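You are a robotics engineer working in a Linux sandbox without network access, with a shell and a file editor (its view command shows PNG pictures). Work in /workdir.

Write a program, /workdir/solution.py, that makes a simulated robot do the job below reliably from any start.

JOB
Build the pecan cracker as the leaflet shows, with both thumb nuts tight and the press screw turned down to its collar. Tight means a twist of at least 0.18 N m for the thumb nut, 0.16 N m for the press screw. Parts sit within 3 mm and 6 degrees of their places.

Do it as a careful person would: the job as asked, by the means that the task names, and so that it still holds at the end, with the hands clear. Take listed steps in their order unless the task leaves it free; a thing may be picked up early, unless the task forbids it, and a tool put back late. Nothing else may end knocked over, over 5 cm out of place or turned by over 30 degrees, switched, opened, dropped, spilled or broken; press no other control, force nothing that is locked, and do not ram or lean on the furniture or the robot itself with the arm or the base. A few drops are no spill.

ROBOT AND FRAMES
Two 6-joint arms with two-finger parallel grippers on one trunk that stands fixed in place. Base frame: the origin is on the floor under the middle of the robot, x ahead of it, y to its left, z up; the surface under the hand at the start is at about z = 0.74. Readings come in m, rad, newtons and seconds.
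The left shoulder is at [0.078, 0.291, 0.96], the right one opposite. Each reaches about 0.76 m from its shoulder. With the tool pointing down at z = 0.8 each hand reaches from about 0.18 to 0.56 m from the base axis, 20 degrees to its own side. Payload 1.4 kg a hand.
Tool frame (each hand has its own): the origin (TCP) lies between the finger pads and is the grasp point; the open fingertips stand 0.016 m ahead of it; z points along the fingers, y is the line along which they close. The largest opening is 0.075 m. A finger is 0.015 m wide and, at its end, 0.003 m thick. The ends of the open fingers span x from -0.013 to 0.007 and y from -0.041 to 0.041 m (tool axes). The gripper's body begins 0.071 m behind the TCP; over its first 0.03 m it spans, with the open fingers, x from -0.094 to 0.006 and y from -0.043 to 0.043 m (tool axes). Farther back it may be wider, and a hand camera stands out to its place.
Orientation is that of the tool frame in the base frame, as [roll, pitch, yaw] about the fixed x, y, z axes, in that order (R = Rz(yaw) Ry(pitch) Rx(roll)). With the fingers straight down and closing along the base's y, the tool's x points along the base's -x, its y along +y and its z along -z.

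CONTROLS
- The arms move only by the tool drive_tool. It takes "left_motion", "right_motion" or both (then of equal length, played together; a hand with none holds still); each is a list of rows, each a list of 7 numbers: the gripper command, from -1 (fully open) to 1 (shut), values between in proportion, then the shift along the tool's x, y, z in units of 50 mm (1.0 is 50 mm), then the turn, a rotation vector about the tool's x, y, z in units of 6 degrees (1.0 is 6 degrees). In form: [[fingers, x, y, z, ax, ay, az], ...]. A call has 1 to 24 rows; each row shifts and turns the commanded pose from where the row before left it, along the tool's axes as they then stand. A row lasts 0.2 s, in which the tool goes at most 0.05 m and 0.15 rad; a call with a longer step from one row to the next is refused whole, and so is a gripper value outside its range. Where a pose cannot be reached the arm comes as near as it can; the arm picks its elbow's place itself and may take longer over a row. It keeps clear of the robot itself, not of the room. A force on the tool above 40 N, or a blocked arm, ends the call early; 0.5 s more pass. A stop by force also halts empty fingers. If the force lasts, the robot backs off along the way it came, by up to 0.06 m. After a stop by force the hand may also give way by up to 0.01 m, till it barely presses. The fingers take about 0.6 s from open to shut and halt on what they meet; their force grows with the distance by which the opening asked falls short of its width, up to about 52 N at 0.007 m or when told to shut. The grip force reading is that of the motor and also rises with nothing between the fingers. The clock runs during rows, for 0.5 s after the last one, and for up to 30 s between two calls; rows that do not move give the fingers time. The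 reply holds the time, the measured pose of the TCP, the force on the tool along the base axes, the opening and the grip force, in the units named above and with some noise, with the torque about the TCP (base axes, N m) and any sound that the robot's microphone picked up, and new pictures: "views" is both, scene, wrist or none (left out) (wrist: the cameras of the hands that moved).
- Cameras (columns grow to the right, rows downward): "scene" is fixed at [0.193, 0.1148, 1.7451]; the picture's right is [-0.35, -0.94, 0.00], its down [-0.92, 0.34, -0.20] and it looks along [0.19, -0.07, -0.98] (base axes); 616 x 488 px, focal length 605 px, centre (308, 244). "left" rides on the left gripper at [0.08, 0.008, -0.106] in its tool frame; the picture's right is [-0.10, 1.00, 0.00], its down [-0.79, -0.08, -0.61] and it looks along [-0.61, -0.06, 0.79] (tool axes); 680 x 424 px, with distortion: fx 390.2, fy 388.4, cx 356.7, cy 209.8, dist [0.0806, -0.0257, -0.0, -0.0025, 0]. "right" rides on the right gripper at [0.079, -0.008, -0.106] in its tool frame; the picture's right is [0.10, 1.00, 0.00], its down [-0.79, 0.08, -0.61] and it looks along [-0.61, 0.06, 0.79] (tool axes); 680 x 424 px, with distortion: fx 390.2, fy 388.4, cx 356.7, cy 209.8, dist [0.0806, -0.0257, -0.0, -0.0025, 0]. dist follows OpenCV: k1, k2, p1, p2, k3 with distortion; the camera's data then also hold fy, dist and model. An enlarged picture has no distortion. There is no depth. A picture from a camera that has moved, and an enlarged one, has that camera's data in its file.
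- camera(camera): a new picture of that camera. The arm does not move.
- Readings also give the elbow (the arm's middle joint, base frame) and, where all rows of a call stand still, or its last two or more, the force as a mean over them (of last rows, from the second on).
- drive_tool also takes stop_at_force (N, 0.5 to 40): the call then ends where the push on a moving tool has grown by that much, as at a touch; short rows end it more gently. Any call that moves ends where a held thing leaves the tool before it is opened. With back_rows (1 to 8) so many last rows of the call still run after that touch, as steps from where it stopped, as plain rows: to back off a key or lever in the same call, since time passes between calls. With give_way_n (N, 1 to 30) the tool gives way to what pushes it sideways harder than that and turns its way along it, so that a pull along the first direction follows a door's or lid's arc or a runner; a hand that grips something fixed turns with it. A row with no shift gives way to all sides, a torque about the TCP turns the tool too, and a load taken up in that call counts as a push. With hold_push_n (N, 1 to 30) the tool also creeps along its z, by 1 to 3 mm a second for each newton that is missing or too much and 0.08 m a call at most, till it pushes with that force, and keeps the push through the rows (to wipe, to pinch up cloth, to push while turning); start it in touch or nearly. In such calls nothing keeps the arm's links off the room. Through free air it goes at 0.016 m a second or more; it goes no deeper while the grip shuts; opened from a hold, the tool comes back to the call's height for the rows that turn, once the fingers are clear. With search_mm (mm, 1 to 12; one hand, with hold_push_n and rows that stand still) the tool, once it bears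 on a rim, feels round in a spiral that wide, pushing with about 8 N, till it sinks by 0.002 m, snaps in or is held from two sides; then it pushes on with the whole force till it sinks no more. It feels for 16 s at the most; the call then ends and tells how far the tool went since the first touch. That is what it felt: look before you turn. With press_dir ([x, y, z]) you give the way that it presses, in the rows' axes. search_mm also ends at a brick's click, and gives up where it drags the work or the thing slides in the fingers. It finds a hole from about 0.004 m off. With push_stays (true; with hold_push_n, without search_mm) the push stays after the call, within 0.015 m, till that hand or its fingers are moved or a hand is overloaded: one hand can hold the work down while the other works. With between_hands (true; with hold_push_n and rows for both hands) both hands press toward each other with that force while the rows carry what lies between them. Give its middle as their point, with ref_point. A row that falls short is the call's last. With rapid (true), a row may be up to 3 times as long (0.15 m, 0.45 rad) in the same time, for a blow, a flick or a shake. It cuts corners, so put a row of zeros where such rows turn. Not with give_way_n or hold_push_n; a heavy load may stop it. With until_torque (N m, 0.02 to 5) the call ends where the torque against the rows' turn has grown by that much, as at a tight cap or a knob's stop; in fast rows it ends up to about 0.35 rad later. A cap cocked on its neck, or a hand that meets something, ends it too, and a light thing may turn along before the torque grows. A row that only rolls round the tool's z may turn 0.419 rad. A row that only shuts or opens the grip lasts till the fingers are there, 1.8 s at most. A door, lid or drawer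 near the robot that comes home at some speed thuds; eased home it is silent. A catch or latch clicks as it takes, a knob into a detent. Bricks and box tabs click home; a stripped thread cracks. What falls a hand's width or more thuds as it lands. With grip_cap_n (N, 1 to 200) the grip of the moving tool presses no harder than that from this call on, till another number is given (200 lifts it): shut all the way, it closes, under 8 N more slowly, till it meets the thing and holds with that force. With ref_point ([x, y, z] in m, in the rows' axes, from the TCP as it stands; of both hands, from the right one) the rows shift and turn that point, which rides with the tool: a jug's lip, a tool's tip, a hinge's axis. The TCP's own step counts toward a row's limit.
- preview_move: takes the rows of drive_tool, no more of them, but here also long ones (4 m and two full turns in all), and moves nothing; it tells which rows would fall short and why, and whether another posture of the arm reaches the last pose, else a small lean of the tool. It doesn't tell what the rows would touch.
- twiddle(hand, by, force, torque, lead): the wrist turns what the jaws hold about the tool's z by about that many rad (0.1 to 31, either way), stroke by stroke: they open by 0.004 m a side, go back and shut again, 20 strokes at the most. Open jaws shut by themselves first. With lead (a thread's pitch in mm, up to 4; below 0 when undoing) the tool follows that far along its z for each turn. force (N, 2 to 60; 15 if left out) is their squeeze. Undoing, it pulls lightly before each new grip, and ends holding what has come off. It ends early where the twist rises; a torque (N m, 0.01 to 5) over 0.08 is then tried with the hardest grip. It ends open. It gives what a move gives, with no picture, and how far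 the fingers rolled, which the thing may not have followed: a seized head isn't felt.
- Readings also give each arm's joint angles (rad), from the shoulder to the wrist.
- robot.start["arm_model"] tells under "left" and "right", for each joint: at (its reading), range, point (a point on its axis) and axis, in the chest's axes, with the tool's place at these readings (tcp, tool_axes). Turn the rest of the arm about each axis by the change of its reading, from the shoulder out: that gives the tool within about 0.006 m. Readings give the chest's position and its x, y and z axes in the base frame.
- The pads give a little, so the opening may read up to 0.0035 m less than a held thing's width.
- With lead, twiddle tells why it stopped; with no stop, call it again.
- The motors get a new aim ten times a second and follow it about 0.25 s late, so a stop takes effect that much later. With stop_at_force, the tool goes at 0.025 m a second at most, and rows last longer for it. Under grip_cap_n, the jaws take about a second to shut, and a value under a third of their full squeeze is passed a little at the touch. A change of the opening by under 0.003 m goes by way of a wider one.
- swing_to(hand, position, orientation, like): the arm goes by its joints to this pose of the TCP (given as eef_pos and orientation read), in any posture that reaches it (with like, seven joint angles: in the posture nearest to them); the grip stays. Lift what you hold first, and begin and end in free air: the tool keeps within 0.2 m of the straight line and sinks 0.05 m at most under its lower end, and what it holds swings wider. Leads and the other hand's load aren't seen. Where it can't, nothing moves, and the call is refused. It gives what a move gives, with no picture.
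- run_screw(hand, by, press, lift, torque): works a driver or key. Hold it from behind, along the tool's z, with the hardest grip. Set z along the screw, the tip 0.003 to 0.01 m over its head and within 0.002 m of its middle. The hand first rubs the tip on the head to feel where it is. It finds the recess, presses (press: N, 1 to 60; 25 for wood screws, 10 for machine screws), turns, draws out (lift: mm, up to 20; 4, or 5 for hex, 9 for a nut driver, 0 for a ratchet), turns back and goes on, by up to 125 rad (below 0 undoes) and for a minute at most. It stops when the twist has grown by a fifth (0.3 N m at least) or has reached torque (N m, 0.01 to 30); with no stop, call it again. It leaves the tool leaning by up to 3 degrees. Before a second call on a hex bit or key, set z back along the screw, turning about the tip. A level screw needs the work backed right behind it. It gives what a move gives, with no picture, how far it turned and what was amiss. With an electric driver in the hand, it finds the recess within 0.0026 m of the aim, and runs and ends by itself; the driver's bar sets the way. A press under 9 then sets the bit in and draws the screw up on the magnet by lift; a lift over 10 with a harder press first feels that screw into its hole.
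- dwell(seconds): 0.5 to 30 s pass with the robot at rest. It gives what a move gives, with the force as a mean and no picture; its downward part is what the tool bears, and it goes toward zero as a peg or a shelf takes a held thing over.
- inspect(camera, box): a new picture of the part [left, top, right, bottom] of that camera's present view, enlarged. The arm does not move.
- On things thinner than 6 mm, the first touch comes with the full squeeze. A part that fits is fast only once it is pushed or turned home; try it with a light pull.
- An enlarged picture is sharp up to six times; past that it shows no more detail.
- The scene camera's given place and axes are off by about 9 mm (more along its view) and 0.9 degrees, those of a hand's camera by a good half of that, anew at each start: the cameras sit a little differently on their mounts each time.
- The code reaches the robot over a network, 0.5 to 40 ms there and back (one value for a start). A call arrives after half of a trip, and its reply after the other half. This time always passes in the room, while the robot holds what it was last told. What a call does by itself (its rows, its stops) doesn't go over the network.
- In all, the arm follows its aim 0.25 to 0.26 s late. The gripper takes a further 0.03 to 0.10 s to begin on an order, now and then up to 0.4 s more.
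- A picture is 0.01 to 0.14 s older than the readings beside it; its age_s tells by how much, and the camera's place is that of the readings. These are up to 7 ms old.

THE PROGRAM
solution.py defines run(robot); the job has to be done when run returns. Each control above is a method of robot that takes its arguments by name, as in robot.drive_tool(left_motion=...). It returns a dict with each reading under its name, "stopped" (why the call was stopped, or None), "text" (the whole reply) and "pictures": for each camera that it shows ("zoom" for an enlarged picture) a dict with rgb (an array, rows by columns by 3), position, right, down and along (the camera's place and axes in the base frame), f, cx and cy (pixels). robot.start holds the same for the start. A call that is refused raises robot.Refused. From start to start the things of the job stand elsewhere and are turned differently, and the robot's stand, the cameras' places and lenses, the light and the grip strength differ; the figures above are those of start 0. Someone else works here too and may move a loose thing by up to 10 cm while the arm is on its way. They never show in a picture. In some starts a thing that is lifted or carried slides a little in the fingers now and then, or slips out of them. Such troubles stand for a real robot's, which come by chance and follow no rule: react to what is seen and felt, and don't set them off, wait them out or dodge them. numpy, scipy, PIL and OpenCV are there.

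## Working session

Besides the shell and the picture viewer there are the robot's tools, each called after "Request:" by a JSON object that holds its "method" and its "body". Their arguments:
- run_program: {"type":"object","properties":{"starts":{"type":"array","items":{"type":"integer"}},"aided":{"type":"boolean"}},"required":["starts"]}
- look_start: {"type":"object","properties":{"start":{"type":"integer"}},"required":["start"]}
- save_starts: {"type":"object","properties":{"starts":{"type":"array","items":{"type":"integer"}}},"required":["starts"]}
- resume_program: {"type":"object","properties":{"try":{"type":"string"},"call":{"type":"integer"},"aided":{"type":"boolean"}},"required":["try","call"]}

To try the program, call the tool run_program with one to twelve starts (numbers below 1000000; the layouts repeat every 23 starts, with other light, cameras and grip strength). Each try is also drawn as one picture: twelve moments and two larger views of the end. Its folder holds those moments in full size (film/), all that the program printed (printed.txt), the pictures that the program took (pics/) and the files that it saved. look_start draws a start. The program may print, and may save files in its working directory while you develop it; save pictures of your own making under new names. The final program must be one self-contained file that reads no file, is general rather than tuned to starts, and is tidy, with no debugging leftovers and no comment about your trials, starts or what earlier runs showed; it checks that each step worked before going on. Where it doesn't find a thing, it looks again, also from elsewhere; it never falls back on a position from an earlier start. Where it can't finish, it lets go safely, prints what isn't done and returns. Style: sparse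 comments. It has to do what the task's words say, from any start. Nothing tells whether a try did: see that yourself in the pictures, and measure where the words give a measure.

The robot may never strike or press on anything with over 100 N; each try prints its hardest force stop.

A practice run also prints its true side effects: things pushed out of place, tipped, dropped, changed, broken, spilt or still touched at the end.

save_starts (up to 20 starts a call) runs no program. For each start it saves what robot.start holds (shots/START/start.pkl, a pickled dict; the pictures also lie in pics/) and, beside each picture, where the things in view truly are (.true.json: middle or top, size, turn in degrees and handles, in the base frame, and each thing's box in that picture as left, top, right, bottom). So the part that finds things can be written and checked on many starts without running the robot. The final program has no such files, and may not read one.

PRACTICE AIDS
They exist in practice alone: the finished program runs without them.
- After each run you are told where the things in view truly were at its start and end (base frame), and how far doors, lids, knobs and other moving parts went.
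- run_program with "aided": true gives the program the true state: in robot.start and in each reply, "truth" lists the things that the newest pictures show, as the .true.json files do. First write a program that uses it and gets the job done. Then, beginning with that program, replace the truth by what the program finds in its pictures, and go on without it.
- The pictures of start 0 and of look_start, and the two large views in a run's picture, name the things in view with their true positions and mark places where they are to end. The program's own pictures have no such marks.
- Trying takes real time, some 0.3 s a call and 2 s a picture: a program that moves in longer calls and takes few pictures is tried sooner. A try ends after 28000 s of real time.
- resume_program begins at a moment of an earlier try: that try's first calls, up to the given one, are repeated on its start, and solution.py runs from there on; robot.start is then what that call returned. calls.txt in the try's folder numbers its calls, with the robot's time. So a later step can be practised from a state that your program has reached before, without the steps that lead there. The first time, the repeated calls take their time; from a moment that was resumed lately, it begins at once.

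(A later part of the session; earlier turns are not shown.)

```bash
cd /workdir/runs; for s in 3 6; do echo == $s; awk '$1>=56 && $1<=125' 025_start$s/trace.txt | cut -c1-210 | head -52; done
```

```text
== 3
  61    exam right Cup:0.82/120 Nut:0.57/208 Cup:1.00/120 OK [204.77  86.38 740.24] d [ 7.89  0.58  3.61  0.04  0.14 -0.  ] | anvil cup err [3.8  3.37 0.24] tilt 0 yaw -0.0
  61    survey right .
  64   plan Grip(8.9 right p-8 take20 put32 sw0)
  64   pick Cup[204.77  86.38 740.24] Grip(8.9 right p-8 take20 put32 sw0)
  65    overlook right . 0.340 Cup[204.77  86.38 740.24]
  69    exam right Cup:0.93/120 Cup:0.97/120 OK [204.6   83.94 739.07] d [-0.17 -2.44 -1.17  0.01  0.33  0.  ] | anvil cup err [ 3.67  0.93 -0.93] tilt 0 yaw -0.0
  71    settle 0.8 [-0.52 -1.27 -3.04 -0.25 -0.04  0.03]
  74    settle 1.3 [ 0.32  0.09  0.88  0.02 -0.25  0.33]
  75    shut 200 0.0265 53.2
  76  KEPT 76
  76  insert Grip(8.9 right p-8 take20 put32 sw0) 0
  76   overlook right . 0.553
  80   sight right 0.92/269 True s2.7 [-0.41  0.32  0.63  0.03  0.08 -0.11] | cracker base err [ 3.69 -4.74  0.52] tilt 0 yaw -1.1
  82   exam right Cup:0.99/86 Cup:0.99/86 OK [364.42 -30.53 880.33] d [-0.85  0.03  1.72  0.12  0.32  0.03] | anvil cup err [ 4.13 -3.34 -1.75] tilt 7 yaw 0.0
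  84   trace 9 True [ 0.51  1.49 42.83  0.43 -0.59] h32 lag [-0.08  1.83 -2.43  0.81  0.43  0.58] F [-8.4, -7.8, -0.9] T [0.02, 0.06, 0.04] w 26.5/53.0
  85   sight right 0.92/246 True s10.1 [-0.19 -1.81 -0.77 -0.43 -0.11 -0.02] | anvil cup err [ 2.06 -5.55  0.68] tilt 1 yaw -10.0
  86   trace 3 True [-0.15 -2.34 28.06 -0.21  0.01] h32 lag [-0.44  1.58 -0.48  0.3  -0.81 -0.64] F [-3.4, -2.3, 1.5] T [-0.08, -0.02, -0.03] w 26.5/53.4
  88   exam right Cup:0.97/87 Cup:0.98/86 OK [378.19 -16.99 768.23] d [ 0.03 -0.05 -0.   -0.1  -0.05  0.  ] | anvil cup err [ 3.2  -2.92 -0.77] tilt 0 yaw -0.0
  89   sight right 0.84/228 True s10.1 [-1.23 -0.52  0.14 -0.13  0.09  0.1 ] | cracker base err [ 4.15 -4.59  0.71] tilt 0 yaw -1.0
  93   settle 1.9 [-0.23 -0.05 -1.64  0.14 -0.27  0.08]
  94   sight right 0.88/239 True s3.2 [-0.42 -0.18  0.35 -0.09 -0.   -0.03] | cracker base err [ 4.29 -4.51  0.69] tilt 0 yaw -1.0
  99   settle 1.8 [-0.07 -0.03 -1.19  0.36 -0.49  0.59]
 100   sight right 0.86/243 True s3.7 [-0.53 -0.48 -0.28 -0.13 -0.01  0.05] | cracker base err [ 4.37 -4.46  0.72] tilt 0 yaw -1.0
 101   settle 1.8 [-1.01 -0.57 -0.99  0.17 -0.38 -0.08]
 102   sink [-0.2  -1.07 20.52  0.22 -0.27] h32 lag [ 0.01  1.51 -0.2   0.46 -0.03  0.09] F [1.3, 0.2, 1.2] T [0.0, 0.04, 0.0] w 26.5/52.4
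 103   trace 3 True [-0.97  0.3  15.03  0.11 -0.19] h32 lag [-0.48  2.02  0.37 -0.98 -0.04 -0.84] F [-1.3, 1.4, 5.1] T [-0.08, 0.07, -0.05] w 26.5/52.9
 103   let_go right Cup
 106  check_seat right Cup[ 0.  0. 18.]
 106   overlook right . 0.553 Cup[ 0.  0. 18.]
 110    sight right 0.88/227 True s7.8 [-1.14  0.66 -0.74  0.04  0.03  0.05] 
 111    exam right Cup:0.73/120 Cup:0.95/99 OK [380.99 -15.36 755.15] d [ 0.56  0.2  -3.08 -0.68  0.28  0.  ] | anvil cup err [ 5.05 -3.21 -2.85] tilt 0 yaw 0.0
 111   inspect model [ 0.  0. 18.] seen [ 0.21  0.55 14.92 -0.66 -0.34  0.  ]
 111   TROUBLE the anvil cup is not on its seat
 111 recover left True
 111 recover right True
 113 mount Cup 0
 113  KEPT 113
 113  fetch Cup T[380. -16. 758.]
 113   confirm right Cup[380.99 -15.36 755.15] 2.297
 113    overlook right . 2.297 Cup[380.99 -15.36 755.15]
 117    exam right Cup:0.42/98 Nut:0.23/209 Nut:0.40/65 NO [400.28 -14.04 755.63] d [19.3   1.33  0.48 -0.    0.01 14.38] | anvil cup err [24.29 -2.04 -6.87] tilt 0 yaw 4.4
 117    survey right .
 119   survey scene
 121    exam scene Screw:0.38/76 Screw:0.18/78 NO [308.4  515.87 740.63] d [-2.86  7.1   0.4  -0.01 -0.   44.93] | cracker bridge err [-134.61  347.87   26.13] tilt 0 yaw -26.1
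 122   survey left
 124   survey left
== 6
  61    exam left Cup:0.88/120 Nut:0.52/210 Cup:0.97/120 OK [354.15  17.53 738.89] d [-5.51 -5.65  2.97 -0.11 -0.1  -0.  ] | anvil cup err [-2.87 -1.45 -1.11] tilt 0 yaw 0.0
  61    survey left .
  63   plan Grip(6.2 left p21 take-64 put-36 sw0)
  63   pick Cup[354.15  17.53 738.89] Grip(6.2 left p21 take-64 put-36 sw0)
  68    exam left Cup:0.95/120 Cup:1.00/120 OK [354.18  17.89 740.15] d [ 0.03  0.37  1.26 -0.19  0.12  0.  ] | anvil cup err [-2.79 -1.07  0.15] tilt 0 yaw 0.0
  68    settle 1.2 [-2.53  1.26 -3.72  0.3   0.33  0.07]
  71    exam left Cup:0.91/120 Cup:0.98/120 OK [353.47  16.32 740.65] d [-0.71 -1.57  0.5  -0.14  0.16 -0.  ] | anvil cup err [-3.5  -2.65  0.65] tilt 0 yaw -0.0
  74    settle 0.8 [ 0.17  0.09  0.51 -0.24 -0.08 -0.02]
  75    shut 200 0.0269 58.1
  76  KEPT 76
  76  insert Grip(6.2 left p21 take-64 put-36 sw0) 0
  76   overlook left . -0.633
  80   sight left 0.85/293 True s1.8 [-0.46 -0.03  0.68 -0.06  0.01 -0.05] | cracker base err [-3.57  0.19  0.36] tilt 0 yaw -0.8
  82   exam left Cup:0.87/95 Cup:1.00/96 OK [464.3  108.19 880.86] d [ 1.18 -1.02  0.13 -0.4  -0.17  0.05] | anvil cup err [-1.59 -0.28 -1.4 ] tilt 11 yaw -0.0
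  84    STOPPED drive_tool stopped in row 11 (left hand): the held thing left the tool; the commanded pose is now the measured one
  85    TROUBLE the left arm was stopped in row 11 (left hand): the held thing left the tool; the commanded pose is now the measured one
  85 recover left True
  88 recover right True
  88 mount Cup 0
  88  KEPT 88
  88  fetch Cup T[493.  86. 758.]
  90   survey scene
  92    exam scene Cup:0.74/120 Nut:0.59/213 Nut:0.46/210 NO [425.61 339.13 740.28] d [ 1.45  0.91  0.43 -0.01  0.01 15.23] | cracker bridge err [ 1.61  3.13 -3.22] tilt 0 yaw -6.8
  93   survey left
  95    exam left Bridge:0.31/194 Bridge:0.23/194 NO [549.83 145.18 738.46] d [19.66  0.89 -1.4   0.    0.02  0.02] | anvil cup err [ 54.84  57.18 -24.54] tilt 28 yaw -77.7
  95    exam left Cup nothing 0.04 [342.92 275.4  739.86]
  96   survey left
  98    exam left Bridge:0.21/194 Bridge:0.17/194 NO [454.04  11.51 740.12] d [ 13.97 -14.88   0.26   0.01   0.01   1.32] | anvil cup err [-40.95 -76.49 -22.88] tilt 28 yaw -88.0
  99   survey left
 101   survey left
 103   survey left
 105   survey left
 107    exam left Bridge:0.22/133 Bridge:0.15/140 NO [550.43 135.14 740.64] d [-5.48 16.54  0.79  0.   -0.   -4.3 ] | anvil cup err [ 55.43  47.14 -22.36] tilt 28 yaw 36.4
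 108   survey left
 110    exam left Bridge:0.21/188 Bridge:0.21/211 NO [531.03 130.51 739.3 ] d [-8.48 17.22 -0.56  0.    0.    1.02] | anvil cup err [ 36.03  42.51 -23.7 ] tilt 28 yaw 43.3
 111   survey left
 114   survey right
 116    exam right Screw:0.93/134 Screw:0.89/133 OK [ 420.86 -224.67  745.01] d [-6.53 -4.09  5.15 -0.38 -0.09 31.52] | press screw err [-8.26 -5.45  5.51] tilt 0 yaw -0.5
 117   survey right
 119   survey right
 120    exam right Bridge nothing 0.19 [465.54  20.78 739.86]
 121    exam right Screw:0.41/54 Screw:0.20/56 NO [154.73 -49.44 739.83] d [-8.11 14.56 -0.02 -0.    0.   27.02] | thumb nut err [-160.27 -134.44   29.33] tilt 0 yaw -14.0
 122   survey right
 124    exam right Bridge:0.37/133 Bridge:0.34/137 NO [494.11  35.72 741.11] d [19.77 10.52  1.25 -0.01  0.01  0.11] | anvil cup err [ -0.89 -52.28 -21.89] tilt 28 yaw 12.5
 125   survey right
```

```bash
cd /workdir/dev; ls; wc -l a_math.py b_view.py c_arm.py d_plan.py e_job.py x_dev.py; cat mk.sh; cat a_math.py
```

```text
a_math.py
b_view.py
b_view_v1.py
c_arm.py
cal.pkl
d_plan.py
data.py
dbg.py
e1.py
e10.py
e11.py
e12.py
e13.py
e14.py
e2.py
e3.py
e4.py
e5.py
e6.py
e7.py
e8.py
e9.py
e_job.py
ex.py
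kin0.py
lay.py
layouts.pkl
ld.py
lib0.py
lib1.py
mk.sh
mont.py
old_b_view.py
old_c_arm.py
plot.py
t1.py
t10.py
t11.py
t12.py
t13.py
t14.py
t15.py
t16.py
t17.py
t18.py
t19.py
t2.py
t20.py
t21.py
t22.py
t23.py
t24.py
t25.py
t26.py
t27.py
t28.py
t29.py
t3.py
t30.py
t31.py
t32.py
t33.py
t34.py
t35.py
t36.py
t37.py
t38.py
t4.py
t5.py
t6.py
t7.py
t8.py
t9.py
v1
vis0.py
ws.py
x_dev.py
y_exp.py
  154 a_math.py
  497 b_view.py
  362 c_arm.py
  234 d_plan.py
  503 e_job.py
  117 x_dev.py
 1867 total
#!/bin/bash
cd /workdir/dev; cat a_math.py b_view.py c_arm.py d_plan.py e_job.py "$@" > ../solution.py; python3 -m pyflakes ../solution.py 2>/dev/null | head; python3 -c "import ast;ast.parse(open('/workdir/solution.py').read())"
"""Builds the pecan cracker: anvil cup, bridge, two thumb nuts, press screw."""
import itertools
import math
from dataclasses import dataclass

import cv2
import numpy as np
from scipy.spatial.transform import Rotation

rad = np.radians
norm = np.linalg.norm
UP = np.array([0.0, 0.0, 1.0])
DOWN = np.diag([-1.0, 1.0, -1.0])


class Trouble(Exception):
    """A step did not come out as it should."""


# ---------------------------------------------------------------- rigid motions

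def rot(v):
    x, y, z = v
    a = math.sqrt(x * x + y * y + z * z)
    K = np.array([[0, -z, y], [z, 0, -x], [-y, x, 0.0]])
    if a < 1e-9:
        return np.eye(3) + K
    return np.eye(3) + math.sin(a) / a * K + (1 - math.cos(a)) / a ** 2 * K @ K


def rotvec(R):
    return Rotation.from_matrix(R).as_rotvec()


def rz(a):
    return rot([0, 0, a])


def rigid(R=np.eye(3), p=(0, 0, 0)):
    T = np.eye(4)
    T[:3, :3], T[:3, 3] = R, p
    return T


def shift(x=0.0, y=0.0, z=0.0):
    return rigid(p=(x, y, z))


def inv(T):
    return rigid(T[:3, :3].T, -T[:3, :3].T @ T[:3, 3])


def apply(T, X):
    return np.asarray(X, float) @ T[:3, :3].T + T[:3, 3]


def twist(x):
    return rigid(rot(x[3:]), x[:3])


def untwist(T):
    return np.r_[T[:3, 3], rotvec(T[:3, :3])]


def gap(A, B):
    """Shift and turn that lead from pose B to pose A, in the room's axes."""
    return np.r_[A[:3, 3] - B[:3, 3], rotvec(A[:3, :3] @ B[:3, :3].T)]


def wrap(a, period=2 * np.pi):
    return (a + period / 2) % period - period / 2


def yaw_of(T):
    return math.atan2(T[1, 0], T[0, 0])


def tilt_of(T):
    return math.acos(np.clip(T[2, 2], -1, 1))


def upright(T):
    return rigid(rz(yaw_of(T)), T[:3, 3])


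def heading_of(tool):
    return math.atan2(-tool[1, 0], -tool[0, 0])


def spun(T, pivot, by):
    """T turned about the upright line through a point."""
    return rigid(rz(by), pivot - rz(by) @ pivot) @ T


def hand_axes(heading, pitch=0.0, side=0.0):
    """Fingers down, the camera facing `heading`; pitch swings the fingers that way."""
    return rz(heading) @ rot([0, -pitch, 0]) @ rot([side, 0, 0]) @ DOWN


class Chain:
    """Kinematics of one arm, from the model that the robot gives."""
    JOINTS = [0, 1, 3, 4, 5, 6]
    SQUARE = np.array([0, 0, np.pi / 2, 0, np.pi / 2, 0])

    def __init__(self, model, chest):
        pick = self.JOINTS
        self.at = np.array(model['at'])[pick]
        self.limits = np.array(model['range'])[pick]
        self.points = apply(chest, np.array(model['point'])[pick])
        axes = np.array(model['axis'])[pick] @ chest[:3, :3].T
        self.axes = axes / norm(axes, axis=1, keepdims=True)
        u, _, v = np.linalg.svd(np.array(model['tool_axes']).T)
        self.tool = chest @ rigid(u @ v, model['tcp'])
        self.square = tool, axes, points = self.frames(self.SQUARE)
        self.wrist = apply(inv(tool), points[5] + axes[5] * (axes[5] @ (points[4] - points[5])))

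    def frames(self, q):
        R, t = np.eye(3), np.zeros(3)
        axes, points = np.empty((6, 3)), np.empty((6, 3))
        for i in range(6):
            axes[i], points[i] = R @ self.axes[i], R @ self.points[i] + t
            R = R @ rot(self.axes[i] * (q[i] - self.at[i]))
            t = points[i] - R @ self.points[i]
        return rigid(R, t) @ self.tool, axes, points

    def fk(self, q):
        return self.frames(q)[0]

    def jacobian(self, q, point=None):
        T, axes, points = self.frames(q)
        return np.vstack([np.cross(axes, (T[:3, 3] if point is None else point) - points).T, axes.T])

    def ik(self, T, margin=0.0):
        """The elbow-up joint angles for a tool pose, or None."""
        tool, axes, points = self.square
        foot = points[0]
        wrist = apply(T, self.wrist) - foot
        bearing = math.atan2(wrist[1], wrist[0])
        R = rz(-bearing) @ T[:3, :3] @ tool[:3, :3].T
        pitch, side, spin = math.atan2(-R[2, 0], R[0, 0]), math.asin(np.clip(R[1, 0], -1, 1)), math.atan2(-R[1, 2], R[1, 1])
        shoulder, elbow, knuckle, middle = (complex(p[0] - foot[0], p[2] - foot[2])
                                            for p in (*points[1:4], apply(tool, self.wrist)))
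        upper, fore = elbow - shoulder, knuckle - elbow
        span = complex(norm(wrist[:2]), wrist[2]) - (middle - knuckle) * np.exp(-1j * pitch) - shoulder
        bend = (abs(span) ** 2 + abs(upper) ** 2 - abs(fore) ** 2) / (2 * abs(span) * abs(upper))
        if abs(bend) > 0.998:
            return None
        first = span / abs(span) * abs(upper) * np.exp(1j * math.acos(bend))
        a, b = -np.angle(first / upper), -np.angle((span - first) / fore)
        turns = [bearing * axes[0, 2], a, b - a, wrap(pitch - b), side * axes[4, 2], spin * axes[5, 0]]
        q = self.SQUARE + turns
        inside = (q > self.limits[:, 0] + margin) & (q < self.limits[:, 1] - margin)
        return q if inside.all() else None
```

```bash
cd /workdir/dev; cat b_view.py
```

```text
# ---------------------------------------------------------------- pictures

RED, WARM, YELLOW, LIGHT, ANY = range(5)


def tints(rgb):
    """Three hues that do not change in shadow, and the brightness."""
    r, g, b = rgb[..., 0], rgb[..., 1], rgb[..., 2]
    total = r + g + b + 15
    return np.stack([(r - g) / total, (r - b) / total, (g - b) / total, 0.25 * np.log(total)], -1)


def disc(n):
    return cv2.getStructuringElement(cv2.MORPH_ELLIPSE, (n, n))


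def grow(mask, n):
    return cv2.dilate(mask.astype(np.uint8), disc(n)) > 0


def closed(mask, n):
    return ~grow(~grow(mask, n), n)


def opened(mask, n):
    return grow(~grow(~mask, n), n)


class View:
    """One picture with its lens; `stated` is the camera's pose as the robot reads it."""

    def __init__(self, picture):
        self.img = picture['rgb'].astype(np.float32)
        self.h, self.w = self.img.shape[:2]
        self.f = np.array([picture['f'], picture.get('fy', picture['f'])])
        self.c = np.array([picture['cx'], picture['cy']]) - 0.5
        self.dist = np.array(picture.get('dist', np.zeros(5)), float)
        u, _, v = np.linalg.svd(np.array([picture['right'], picture['down'], picture['along']]).T)
        self.stated = rigid(u @ v, picture['position'])
        self.blockers = []

    def project(self, X):
        X = np.asarray(X, float)
        z = np.maximum(X[..., 2], 1e-3)
        x, y = X[..., 0] / z, X[..., 1] / z
        k1, k2, p1, p2, _ = self.dist
        r = np.minimum(x * x + y * y, 1.8)
        k = 1 + k1 * r + k2 * r * r
        return np.stack([x * k + 2 * p1 * x * y + p2 * (r + 2 * x * x),
                         y * k + p1 * (r + 2 * y * y) + 2 * p2 * x * y], -1) * self.f + self.c

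    def rays(self, uv):
        uv = np.asarray(uv, float)
        X = np.concatenate([(uv - self.c) / self.f, np.ones(uv.shape[:-1] + (1,))], -1)
        for _ in range(6):
            X[..., :2] += (uv - self.project(X)) / self.f
        return X

    def inside(self, uv, border=3):
        return np.all((uv >= border) & (uv <= np.array([self.w, self.h]) - 1 - border), -1)

    def hidden(self, pad):
        """The pixels that the blockers cover."""
        grid = np.stack(np.meshgrid(np.arange(1.5, self.w, 4), np.arange(1.5, self.h, 4)), -1)
        X, mask = self.rays(grid).reshape(-1, 3), np.zeros(grid.shape[:2], np.uint8)
        for shape, pose in self.blockers:
            for solid in shape.solids:
                mask |= crosses(apply(inv(pose), X), inv(pose)[:3, 3], solid, pad).reshape(mask.shape)
        return cv2.resize(mask, (self.w, self.h), interpolation=cv2.INTER_NEAREST) > 0

    def sample(self, uv, img=None):
        uv = uv.astype(np.float32)
        return cv2.remap(self.img if img is None else img, uv[..., 0], uv[..., 1],
                         cv2.INTER_LINEAR, borderMode=cv2.BORDER_REPLICATE)


# ---------------------------------------------------------------- shapes of the parts

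def arc(centre, r, n, start=0.0, end=2 * np.pi):
    a = start + (end - start) * (np.arange(n) + 0.5) / n
    out = np.c_[np.cos(a), np.sin(a), np.zeros(n)]
    return np.asarray(centre) + np.reshape(r, (-1, 1)) * out, out


def segment(a, b, n):
    return np.asarray(a) + np.outer((np.arange(n) + 0.5) / n, np.subtract(b, a))


class Outline:
    """Points on the edges that a shape shows to an eye, with the colour step to expect outward."""

    def __init__(self, eye, fine):
        self.eye, self.fine, self.rows = eye, fine, []

    def add(self, X, out, along, kind, sign, weight=1.0, side=0):
        X = np.asarray(X, float)
        out = np.broadcast_to(out, X.shape)
        facing = np.sum((self.eye - X) * out, 1) - 0.005
        rows = np.c_[X, out, np.broadcast_to(along, X.shape), np.tile([kind, sign, weight], (len(X), 1))]
        self.rows.append(rows[side * facing >= 0])

    def level(self, X, out, *how, **more):
        self.add(X, out, np.cross(UP, out), *how, **more)

    def ring(self, centre, r, n, *how, **more):
        self.level(*arc(centre, r, n), *how, **more)

    def lobed(self, r, swell, lobes, ends, n, *how):
        """The silhouette of an upright prism with a wavy rim; its two ends have a height and a rounding."""
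        a = 2 * np.pi * (np.arange(n) + 0.5) / n
        r, slope = r + swell * np.cos(lobes * a), -lobes * swell * np.sin(lobes * a)
        X, radial = arc(np.zeros(3), r, n)
        out = radial * r[:, None] - np.cross(UP, radial) * slope[:, None]
        out /= norm(out, axis=1, keepdims=True)
        for (z, rounding), side in zip(ends, (1, -1)):
            sight = (self.eye - X - z * UP) / norm(self.eye - X - z * UP, axis=1, keepdims=True)
            facing = np.sum(sight * out, 1)
            clear = (side * facing > -0.03) & (side * np.sum(sight * radial, 1) > -0.03)
            tangent = np.arctan2(np.abs(facing), sight[:, 2])[:, None]
            rim = X + z * UP + rounding * (radial * (np.cos(tangent) - 1) + side * UP * (1 - np.sin(tangent)))
            self.level(rim[clear], out[clear], *how)

    def flanks(self, centre, r, z0, z1, n, *how):
        d = self.eye[:2] - centre[:2]
        if norm(d) > 2 * r:
            for s in (-1, 1):
                out = rz(math.atan2(d[1], d[0]) + s * math.acos(r / norm(d)))[:, 0]
                foot = np.r_[centre[:2], 0] + r * out
                self.add(segment(foot + z0 * UP, foot + z1 * UP, n), out, UP, *how)

    def rectangle(self, a, b, corner, z, n, *how, **more):
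        for s in (-1, 1):
            self.level(segment([corner - a, s * b, z], [a - corner, s * b, z], n), [0, s, 0], *how, **more)
            self.level(segment([s * a, corner - b, z], [s * a, b - corner, z], max(6, int(n * b / a))),
                       [s, 0, 0], *how, **more)
        for k, (sx, sy) in enumerate([(1, 1), (-1, 1), (-1, -1), (1, -1)] if corner else []):
            self.level(*arc([sx * (a - corner), sy * (b - corner), z], corner, 6, k * np.pi / 2, (k + 1) * np.pi / 2),
                       *how, **more)


def box(a, b, z0, z1, x=0.0):
    return np.array([[1, 0, 0, x + a], [-1, 0, 0, a - x], [0, 1, 0, b], [0, -1, 0, b], [0, 0, 1, z1], [0, 0, -1, -z0]]), None


def can(r, z0, z1, x=0.0):
    return np.array([[0, 0, 1, z1], [0, 0, -1, -z0]]), (x, r)


def crosses(X, eye, solid, pad):
    """Which lines from X to the eye pass through a solid: half spaces, and for a can an upright tube."""
    planes, tube = solid
    d = eye - X
    rate = d @ planes[:, :3].T
    t = (planes[:, 3] + pad - X @ planes[:, :3].T) / np.where(np.abs(rate) < 1e-9, 1e-9, rate)
    t0, t1 = np.where(rate <= -1e-9, t, 0).max(1).clip(0), np.where(rate > -1e-9, t, 1).min(1).clip(None, 1)
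    if tube is None:
        return t1 > t0
    o = X[:, :2] - [tube[0], 0]
    t = np.clip(-np.sum(o * d[:, :2], 1) / (np.sum(d[:, :2] ** 2, 1) + 1e-12), t0, t1)
    return (t1 > t0) & (norm(o + t[:, None] * d[:, :2], axis=1) < tube[1] + pad)


def distance(X, solid):
    """About how far points lie outside a solid."""
    planes, tube = solid
    out = X @ planes[:, :3].T - planes[:, 3]
    if tube is not None:
        out = np.c_[out, np.hypot(X[:, 0] - tube[0], X[:, 1]) - tube[1]]
    return norm(out.clip(0), axis=1) + out.max(1).clip(None, 0)


class Fingers:
    """The gripper as its own camera sees it, in the tool's frame."""
    END = 0.016

    def __init__(self, width):
        self.solids = [box(0.05, 0.046, -0.1, -0.059, -0.043)]
        for s in (-1, 1):
            plate = [[1, 0, 0, 0.0065], [0, -s, 0, -width / 2], [0, 0.95 * s, 0.3, 0.95 * width / 2 + 0.0085], [0, 0, -1, 0.06]]
            self.solids += [(np.array(plate + [[0, 0, 1, self.END], [-0.69, 0, 0.72, 0.0165]]), None),
                            (np.array(plate + [[0, 0, 1, -0.005], [-0.47, 0, 0.88, 0.007]]), None)]

    @staticmethod
    def tips(width):
        return np.array([[0.006, s * (width / 2 + 0.0017), 0.0155] for s in (-1, 1)])


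class Base:
    name, radius, height, period, TURNS = 'base', 0.1, 0.117, np.pi, 1
    PLATE, POST, SHOULDER = 0.018, 0.06, 0.0905
    solids = [box(0.09, 0.04, 0, 0.016)] + [
        solid for x in (-POST, POST) for solid in (can(0.0075, 0.018, 0.0905, x), can(0.004, 0.09, 0.1165, x))]

    @staticmethod
    def outline(o):
        o.rectangle(0.0945, 0.0435, 0.016, 0.0161, 36, RED, -1, side=-1)
        for x in (-Base.POST, Base.POST):
            c = np.array([x, 0, 0])
            o.ring(c + Base.SHOULDER * UP, 0.0074, 24, WARM, 1)
            o.flanks(c, 0.0038, 0.107, 0.115, 6, WARM, 1)
            o.ring(c + Base.height * UP, 0.003, 14, WARM, 1, side=-1)
            if o.fine:
                o.flanks(c, 0.0074, 0.025, 0.087, 12, ANY, 0, 0.5)
                o.ring(c + 0.0182 * UP, 0.0074, 14, ANY, 0, 0.5, side=1)
        if o.fine:
            o.ring(0.025 * UP, 0.021, 48, LIGHT, -1, 0.7)
            o.ring(0.025 * UP, 0.0159, 40, LIGHT, 1, 0.7)


# For each loose part: HOLD is the fingertips' height on it, WIDTH and OPEN are gripper openings; TOUCH, REST and
# HOME are its heights over the table when it first meets the cracker, when it has slid on and when it is home.

class Cup:
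    name, radius, height, period, TURNS = 'anvil cup', 0.014, 0.026, 0, 1
    HOLD, WIDTH, OPEN = 0.014, 0.027, 0.046
    TOUCH, REST, HOME, LEAD = 0.025, 0.018, 0.018, 0
    solids = [can(0.014, 0, 0.0255)]

    @staticmethod
    def outline(o):
        o.ring(0.02545 * UP, 0.014, 48, YELLOW, -1, side=-1)
        o.ring(0.00055 * UP, 0.014, 48, YELLOW, -1, side=1)
        o.flanks(np.zeros(3), 0.014, 0.002, 0.024, 12, YELLOW, -1)
        if o.fine:
            o.ring(0.026 * UP, 0.0111, 48, ANY, 0)


class Bridge:
    name, radius, height, period, TURNS = 'bridge', 0.078, 0.024, np.pi, 1
    HOLD, WIDTH, OPEN = 0.0175, 0.0283, 0.046
    TOUCH, REST, HOME, LEAD = 0.1165, 0.0905, 0.0905, 0
    BAR = 0.016
    solids = [box(0.077, 0.015, 0, BAR), can(0.014, BAR, 0.024)]

    @staticmethod
    def outline(o):
        o.rectangle(0.077, 0.01485, 0, Bridge.BAR, 36, RED, -1, side=-1)
        o.rectangle(0.077, 0.01485, 0, 0.0003, 36, RED, -1, 0.5, side=1)
        o.ring(0.0241 * UP, 0.0146, 36, YELLOW, -1, side=-1)
        for x in (-Base.POST, Base.POST):
            o.ring([x, 0, Bridge.BAR], 0.0047, 20, LIGHT, 1)
        if o.fine:
            o.rectangle(0.077, 0.01485, 0, Bridge.BAR, 36, ANY, 0, 0.7, side=1)
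            o.ring(0.0241 * UP, 0.0146, 36, ANY, 0, side=1)
            o.ring(0.0241 * UP, 0.008, 28, ANY, 0, 0.7)


class Nut:
    name, radius, height, period, TURNS = 'thumb nut', 0.014, 0.017, np.pi / 12, 5
    HOLD, WIDTH, OPEN = 0.004, 0.0265, 0.046
    TOUCH, REST, HOME, LEAD = 0.117, 0.1135, 0.1065, 0.00125
    solids = [can(0.0132, 0.003, 0.016)]

    @staticmethod
    def outline(o):
        o.lobed(0.01365, 0.00035, 24, [(0.0038, 0), (0.0161, 0)], 144, YELLOW, -1)
        o.ring(0.017 * UP, 0.00435, 28, ANY, 0, 0.5)
        if o.fine:
            o.ring(0.017 * UP, 0.0124, 48, ANY, 0, 0.5)


class Screw:
    name, radius, height, period, TURNS = 'press screw', 0.0235, 0.075, np.pi / 3, 4
    HOLD, WIDTH, OPEN = 0.058, 0.045, 0.072
    TOUCH, REST, HOME, LEAD = 0.1155, 0.089, 0.0795, 0.0015
    COLLAR = 0.036
    solids = [can(0.0205, 0.058, 0.072), can(0.011, COLLAR, 0.058), can(0.005, 0, COLLAR)]

    @staticmethod
    def outline(o):
        o.lobed(0.022, 0.00147, 6, [(0.0577, 0.0012), (0.0741, 0.0039)], 96, LIGHT, 1)
        if o.fine:
            o.flanks(np.zeros(3), 0.0049, 0.002, 0.026, 12, ANY, 0, 0.7)
            o.ring(0.0017 * UP, 0.0049, 16, ANY, 0, 0.5, side=1)
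            for z in (Screw.COLLAR, 0.0402):
                o.ring(z * UP, 0.0108, 32, ANY, 0, 0.5, side=1)


class Block:
    """A wooden block that is only in the way; it is known by the hole in its top."""
    name, radius, height = 'block', 0.05, 0.04
    solids = [can(0.048, 0, 0.04)]


class Edges:
    """The visible edge points of some placed shapes, as seen from `eye`, in their common frame."""

    def __init__(self, shapes, eye, fine, blockers=()):
        rows = []
        for i, (shape, pose) in enumerate(shapes):
            o = Outline(apply(inv(pose), eye), fine)
            shape.outline(o)
            r = np.vstack(o.rows)
            r[:, :3], r[:, 3:6], r[:, 6:9] = apply(pose, r[:, :3]), r[:, 3:6] @ pose[:3, :3].T, r[:, 6:9] @ pose[:3, :3].T
            for k, (other, where) in enumerate([*shapes, *blockers]):
                back = inv(where)
                for solid in other.solids:
                    r = r[~crosses(apply(back, r[:, :3]), apply(back, eye), solid, 0.001 if k >= len(shapes) else -0.0005)]
            rows.append(np.c_[r, np.full(len(r), i)])
        r = np.vstack(rows)
        self.X, self.out, self.along = r[:, :3], r[:, 3:6], r[:, 6:9]
        self.kind, self.sign, self.weight, self.owner = r[:, 9].astype(int), r[:, 10], r[:, 11], r[:, 12].astype(int)

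    def in_picture(self, view, M):
        P, R = apply(M, self.X), M[:3, :3]
        uv = view.project(P)
        t = view.project(P + 1e-4 * self.along @ R.T) - uv
        t /= norm(t, axis=1, keepdims=True) + 1e-12
        n = np.c_[t[:, 1], -t[:, 0]]
        n *= np.sign(np.sum(n * (view.project(P + 1e-4 * self.out @ R.T) - uv), 1))[:, None]
        return uv, n, t, view.inside(uv) & (P[:, 2] > 0.02)

    def seek(self, view, uv, n, t, reach):
        """How far along each normal the picture's edge lies, and how strong it is."""
        step = max(0.5, reach / 14)
        k, g = int(np.ceil(reach / step)), max(1, round(1 / step))
        s = np.arange(-k - g, k + g + 1) * step
        line = uv[:, None] + s[None, :, None] * n[:, None]
        c = sum(view.sample(line + a * t[:, None]) for a in (-1.5, 0, 1.5)) / 3
        F, s, i = tints(c), s[g:-g], np.arange(len(uv))
        sharp = norm(c[:, 2 * g:] - c[:, :-2 * g], axis=2) / (c.sum(2).mean(1, keepdims=True) + 15)
        signed = (F[:, 2 * g:] - F[:, :-2 * g])[i, :, np.minimum(self.kind, LIGHT)] * self.sign[:, None]
        v = np.where((self.kind == ANY)[:, None], sharp, signed)
        peak = np.zeros(v.shape, bool)
        peak[:, 1:-1] = (v[:, 1:-1] >= v[:, :-2]) & (v[:, 1:-1] > v[:, 2:])
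        j = np.clip(np.argmax(np.where(peak, v * np.exp(-(s / reach) ** 2), 0), 1), 1, len(s) - 2)
        a, b, c = v[i, j - 1], v[i, j], v[i, j + 1]
        off = s[j] + step * np.clip(0.5 * (a - c) / np.minimum(a - 2 * b + c, -1e-9), -0.5, 0.5)
        return off, np.where(peak[i, j], b, 0)


class Fit:
    """Lays the shapes' edges on a picture. M is their pose in the camera's frame."""

    def __init__(self, view, M, shapes, spread, reaches, prior=None):
        self.prior = prior = M if prior is None else prior
        stiff = np.diag(1 / np.square(spread))
        for reach in reaches:
            near = [(shape, inv(M) @ pose) for shape, pose in view.blockers]
            edges = Edges(shapes, inv(M)[:3, 3], reach <= 3, near)
            if len(edges.X) < 6:
                self.M, self.score, self.seen, self.info = M, 0.0, 0, np.zeros((6, 6))
                return
            uv, n, t, ok = edges.in_picture(view, M)
            off, strength = edges.seek(view, uv, n, t, reach)
            found, target = ok & (strength > 0.012), uv + off[:, None] * n
            trust, c = found * edges.weight * np.clip(strength / 0.04, 0, 1), max(0.5, reach / 4)
            for power in (1, 1, 2, 2):
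                P = apply(M, edges.X)
                uv = view.project(P)
                miss = np.sum((target - uv) * n, 1)
                pull = np.stack([np.sum((view.project(P + 1e-5 * a) - uv) * n, 1) / 1e-5 for a in M[:3, :3].T], 1)
                J = np.c_[pull, np.cross(edges.X, pull)]
                w = trust / (1 + (miss / c) ** 2) ** power / (2 * c) ** 2
                self.info = J.T @ (J * w[:, None])
                M = M @ twist(np.linalg.solve(self.info + stiff, J.T @ (w * miss) - stiff @ untwist(inv(prior) @ M)))
        self.M, self.uv, self.ok, self.seen = M, uv, ok, int(ok.sum())
        self.hit = found & (np.abs(miss) < max(1, 0.00025 * view.f[0] / norm(M[:3, 3])))
        self.score = self.hit.sum() / max(self.seen, 1)

    def merit(self):
        """The score, lessened where few edge points show."""
        return self.score * min(self.seen / 45, 1)


def slide(view, M, shapes, span, blur):
    """Slides the shapes over the picture to where their edges fit best."""
    F, clear = cv2.GaussianBlur(tints(view.img), (0, 0), blur), ~view.hidden(0)[..., None]
    slopes = [np.pad(cv2.Sobel(F, -1, *d, scale=blur / 8) * clear, ((1, 1), (1, 1), (0, 0))) for d in ((1, 0), (0, 1))]
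    edges = Edges(shapes, inv(M)[:3, 3], False)
    uv, n, _, _ = edges.in_picture(view, M)
    steps = np.arange(-span, span + 1, blur)
    moves = np.stack(np.meshgrid(steps, steps), -1).reshape(-1, 1, 2)
    at = np.clip(np.round(uv).astype(int) + moves + 1, 0, [view.w + 1, view.h + 1])
    gx, gy = (g[at[..., 1], at[..., 0], np.minimum(edges.kind, LIGHT)] for g in slopes)
    score = np.clip((gx * n[:, 0] + gy * n[:, 1]) * edges.sign, 0, 0.04) @ edges.weight
    a, b = view.rays(uv.mean(0) + [(0, 0), moves[np.argmax(score), 0]])
    return rigid(rot(np.cross(a, b) / norm(a) / norm(b))) @ M


def match(view, shape, M, spread, reaches, span=0.0, prior=None, turns=1):
    """The best fit of one shape; with a span (in m) it is first slid over the level on which it stands."""
    spread, shapes, fits = np.r_[spread[:5], spread[5] if shape.period else 0.001], [(shape, np.eye(4))], []
    for k in range(turns):
        turn = rigid(rz(shape.period * k / turns))
        start = M @ turn
        if span:
            centre = apply(start, shape.height / 2 * UP)
            pixels = int(np.clip(span * view.f[0] / centre[2], 8, 90))
            slid = apply(slide(view, start, shapes, pixels, 2 + pixels // 50), shape.height / 2 * UP)
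            start = shift(*slid * (centre @ M[:3, 2]) / (slid @ M[:3, 2]) - centre) @ start
        fits.append(Fit(view, start, shapes, spread, reaches, None if prior is None else prior @ turn))
    return max(fits, key=Fit.merit)


def refine(zoom, rough, spread):
    """The best close fit, given a rough one for each shape. A middling one is tried again from beside it."""
    best = None
    for x, y in ((0, 0), (0, 1), (0, -1), (1, 0), (-1, 0)):
        for shape, fit in rough:
            fit = match(zoom, shape, shift(0.003 * x, 0.003 * y) @ fit.M, spread, (12, 8, 5, 3, 3), 0, fit.prior, shape.TURNS)
            if best is None or fit.merit() > best[1].merit():
                best = shape, fit
        if not 0.25 < best[1].score < 0.75:
            break
    return best


def blobs(mask, wood, seen, share=0.55):
    """The pixels of each patch of a mask that has wood for most of its surroundings."""
    count, labels, stats, _ = cv2.connectedComponentsWithStats(mask.astype(np.uint8))
    for k in range(1, count):
        x, y, w, h, area = stats[k]
        if area >= 10:
            n = 2 * int(np.clip(0.15 * math.sqrt(area), 2, 10)) + 1
            left, top = max(x - 2 * n, 0), max(y - 2 * n, 0)
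            at = slice(top, y + h + 2 * n), slice(left, x + w + 2 * n)
            patch = labels[at] == k
            around = grow(patch, 2 * n + 1) & ~grow(patch, n) & seen[at]
            if np.sum(around & wood[at]) > share * around.sum():
                yield np.argwhere(patch)[:, ::-1] + [left, top]


class Colours:
    """Sorts a picture's pixels by how they differ from the table's wood."""

    def __init__(self, view, camera, table):
        self.view, self.camera, self.table = view, camera, table
        F, self.seen = tints(cv2.GaussianBlur(view.img, (0, 0), 0.7)), ~view.hidden(0.003)
        X = self.ground(np.stack(np.meshgrid(np.arange(0, view.w, 4), np.arange(0, view.h, 4)), -1), 0)
        near = (np.abs(X[..., 0] - 0.42) < 0.22) & (np.abs(X[..., 1] - 0.1) < 0.4)
        sample = F[::4, ::4][near & self.seen[::4, ::4] & (F[::4, ::4, YELLOW] > 0.05) & (F[::4, ::4, LIGHT] > 1.35)]
        if len(sample) < 100:
            sample, self.seen = F[0], np.zeros_like(self.seen)
        usual = np.median(sample, 0)
        red, _, yellow, light = np.moveaxis(F - usual, -1, 0)
        grey = F[..., WARM] < 0.6 * usual[WARM]
        self.paint = (red > 0.11) & (yellow < 0.01) & self.seen
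        self.brass = ((yellow > 0.075) & (light > -0.3) | (red < -0.035) & (light > 0.03) & (F[..., YELLOW] > 0.05)) & self.seen
        self.dark = (light < -0.08) & grey & self.seen
        self.pit = (light < cv2.medianBlur((100 + 100 * light).astype(np.uint8), 41) / 100 - 1.14) & self.seen
        self.pale = (light > -0.08) & (F[..., WARM] < 0.4 * usual[WARM]) & self.seen
        self.wood = ~grey & (light > -0.25) & ~self.paint & self.seen

    def ground(self, uv, z):
        rays, eye = self.view.rays(uv) @ self.camera[:3, :3].T, self.camera[:3, 3]
        return eye + rays * ((self.table + z - eye[2]) / np.minimum(rays[..., 2:], -0.05))

    def at(self, mask, X):
        """The mask's values at points of the room."""
        P = apply(inv(self.camera), X)
        uv = self.view.project(P)
        u, v = np.moveaxis(np.clip(uv, 0, [self.view.w - 1, self.view.h - 1]).astype(int), -1, 0)
        return mask[v, u] & self.view.inside(uv) & (P[..., 2] > 0.05)

    def sized(self, uv, z):
        """The foot and the radius of a round thing that shows these pixels at a height."""
        place = self.ground(uv.mean(0), z)
        P = apply(inv(self.camera), place)
        return place - z * UP, math.sqrt(len(uv) / np.pi * P[2] / norm(P)) * P[2] / self.view.f[0]

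    def suspects(self):
        """Where the picture has the colours of a part: the shapes that it may be, and a first guess of the pose."""
        found = []
        for uv in blobs(closed(self.paint | self.brass, 9), self.wood, self.seen):
            if self.sized(uv, 0.016)[1] > 0.022 and self.paint[uv[:, 1], uv[:, 0]].mean() > 0.4:
                middle, sides, angle = cv2.minAreaRect(self.ground(uv[::3], 0.016)[:, :2].astype(np.float32))
                yaw = rad(angle) + np.pi / 2 * (sides[1] > sides[0])
                found.append(([Base] if min(sides) > 0.065 else [Bridge], rigid(rz(yaw), (*middle, self.table))))
        plain = self.wood & ~grow(self.paint | self.brass | self.dark & ~self.pit, 5)
        for mask, shapes, z, least, most in ((closed(self.brass, 5), [Cup, Nut], 0.011, 0.0095, 0.022),
                                             (opened(closed(self.dark, 5), 7), [Screw], 0.066, 0.012, 0.03),
                                             (self.pit, [Block], 0.04, 0.0038, 0.0068)):
            around, share, length = (plain, 0.95, 0.85) if Block in shapes else (self.wood, 0.55, 1.25)
            for uv in blobs(mask, around, self.seen, share):
                place, radius = self.sized(uv, z)
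                if least < radius < most and norm(uv - uv.mean(0), axis=1).max() < length * math.sqrt(len(uv)):
                    found.append((shapes, shift(*place)))
        return [(shapes, T) for shapes, T in found if 0.16 < T[0, 3] < 0.78 and abs(T[1, 3]) < 0.58]


def fingertips(views, expected):
    """The pixels of the fingertips, from pictures with different backgrounds."""
    img, tips = np.percentile([v.img[..., 0] for v in views], 75, axis=0).astype(np.float32), []
    for u, v in expected.astype(int):
        window = img[v - 50:v + 70, u - 60:u + 60]
        dark = cv2.morphologyEx((window < 0.55 * np.percentile(window, 80)).astype(np.uint8), cv2.MORPH_OPEN, disc(3))
        labels = cv2.connectedComponents(dark)[1]
        ys, xs = np.nonzero(labels == 1 + np.argmax(np.bincount(labels[-10:].ravel(), minlength=2)[1:]))
        if not len(ys):
            return None
        x, y = int(xs[ys < ys.min() + 3].mean() + u - 60), int(ys.min() + v - 50)
        patch = cv2.resize(cv2.getRectSubPix(img, (25, 21), (x, y + 2)), None, fx=8, fy=8, interpolation=cv2.INTER_CUBIC)
        ys, xs = np.nonzero(patch <= (np.median(patch[:40]) + np.percentile(patch, 3)) / 2)
        tips.append([(xs[ys < ys.min() + 24].mean() + 0.5) / 8 - 12.5 + x, ys.min() / 8 - 8.5 + y])
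    return np.array(tips)
```

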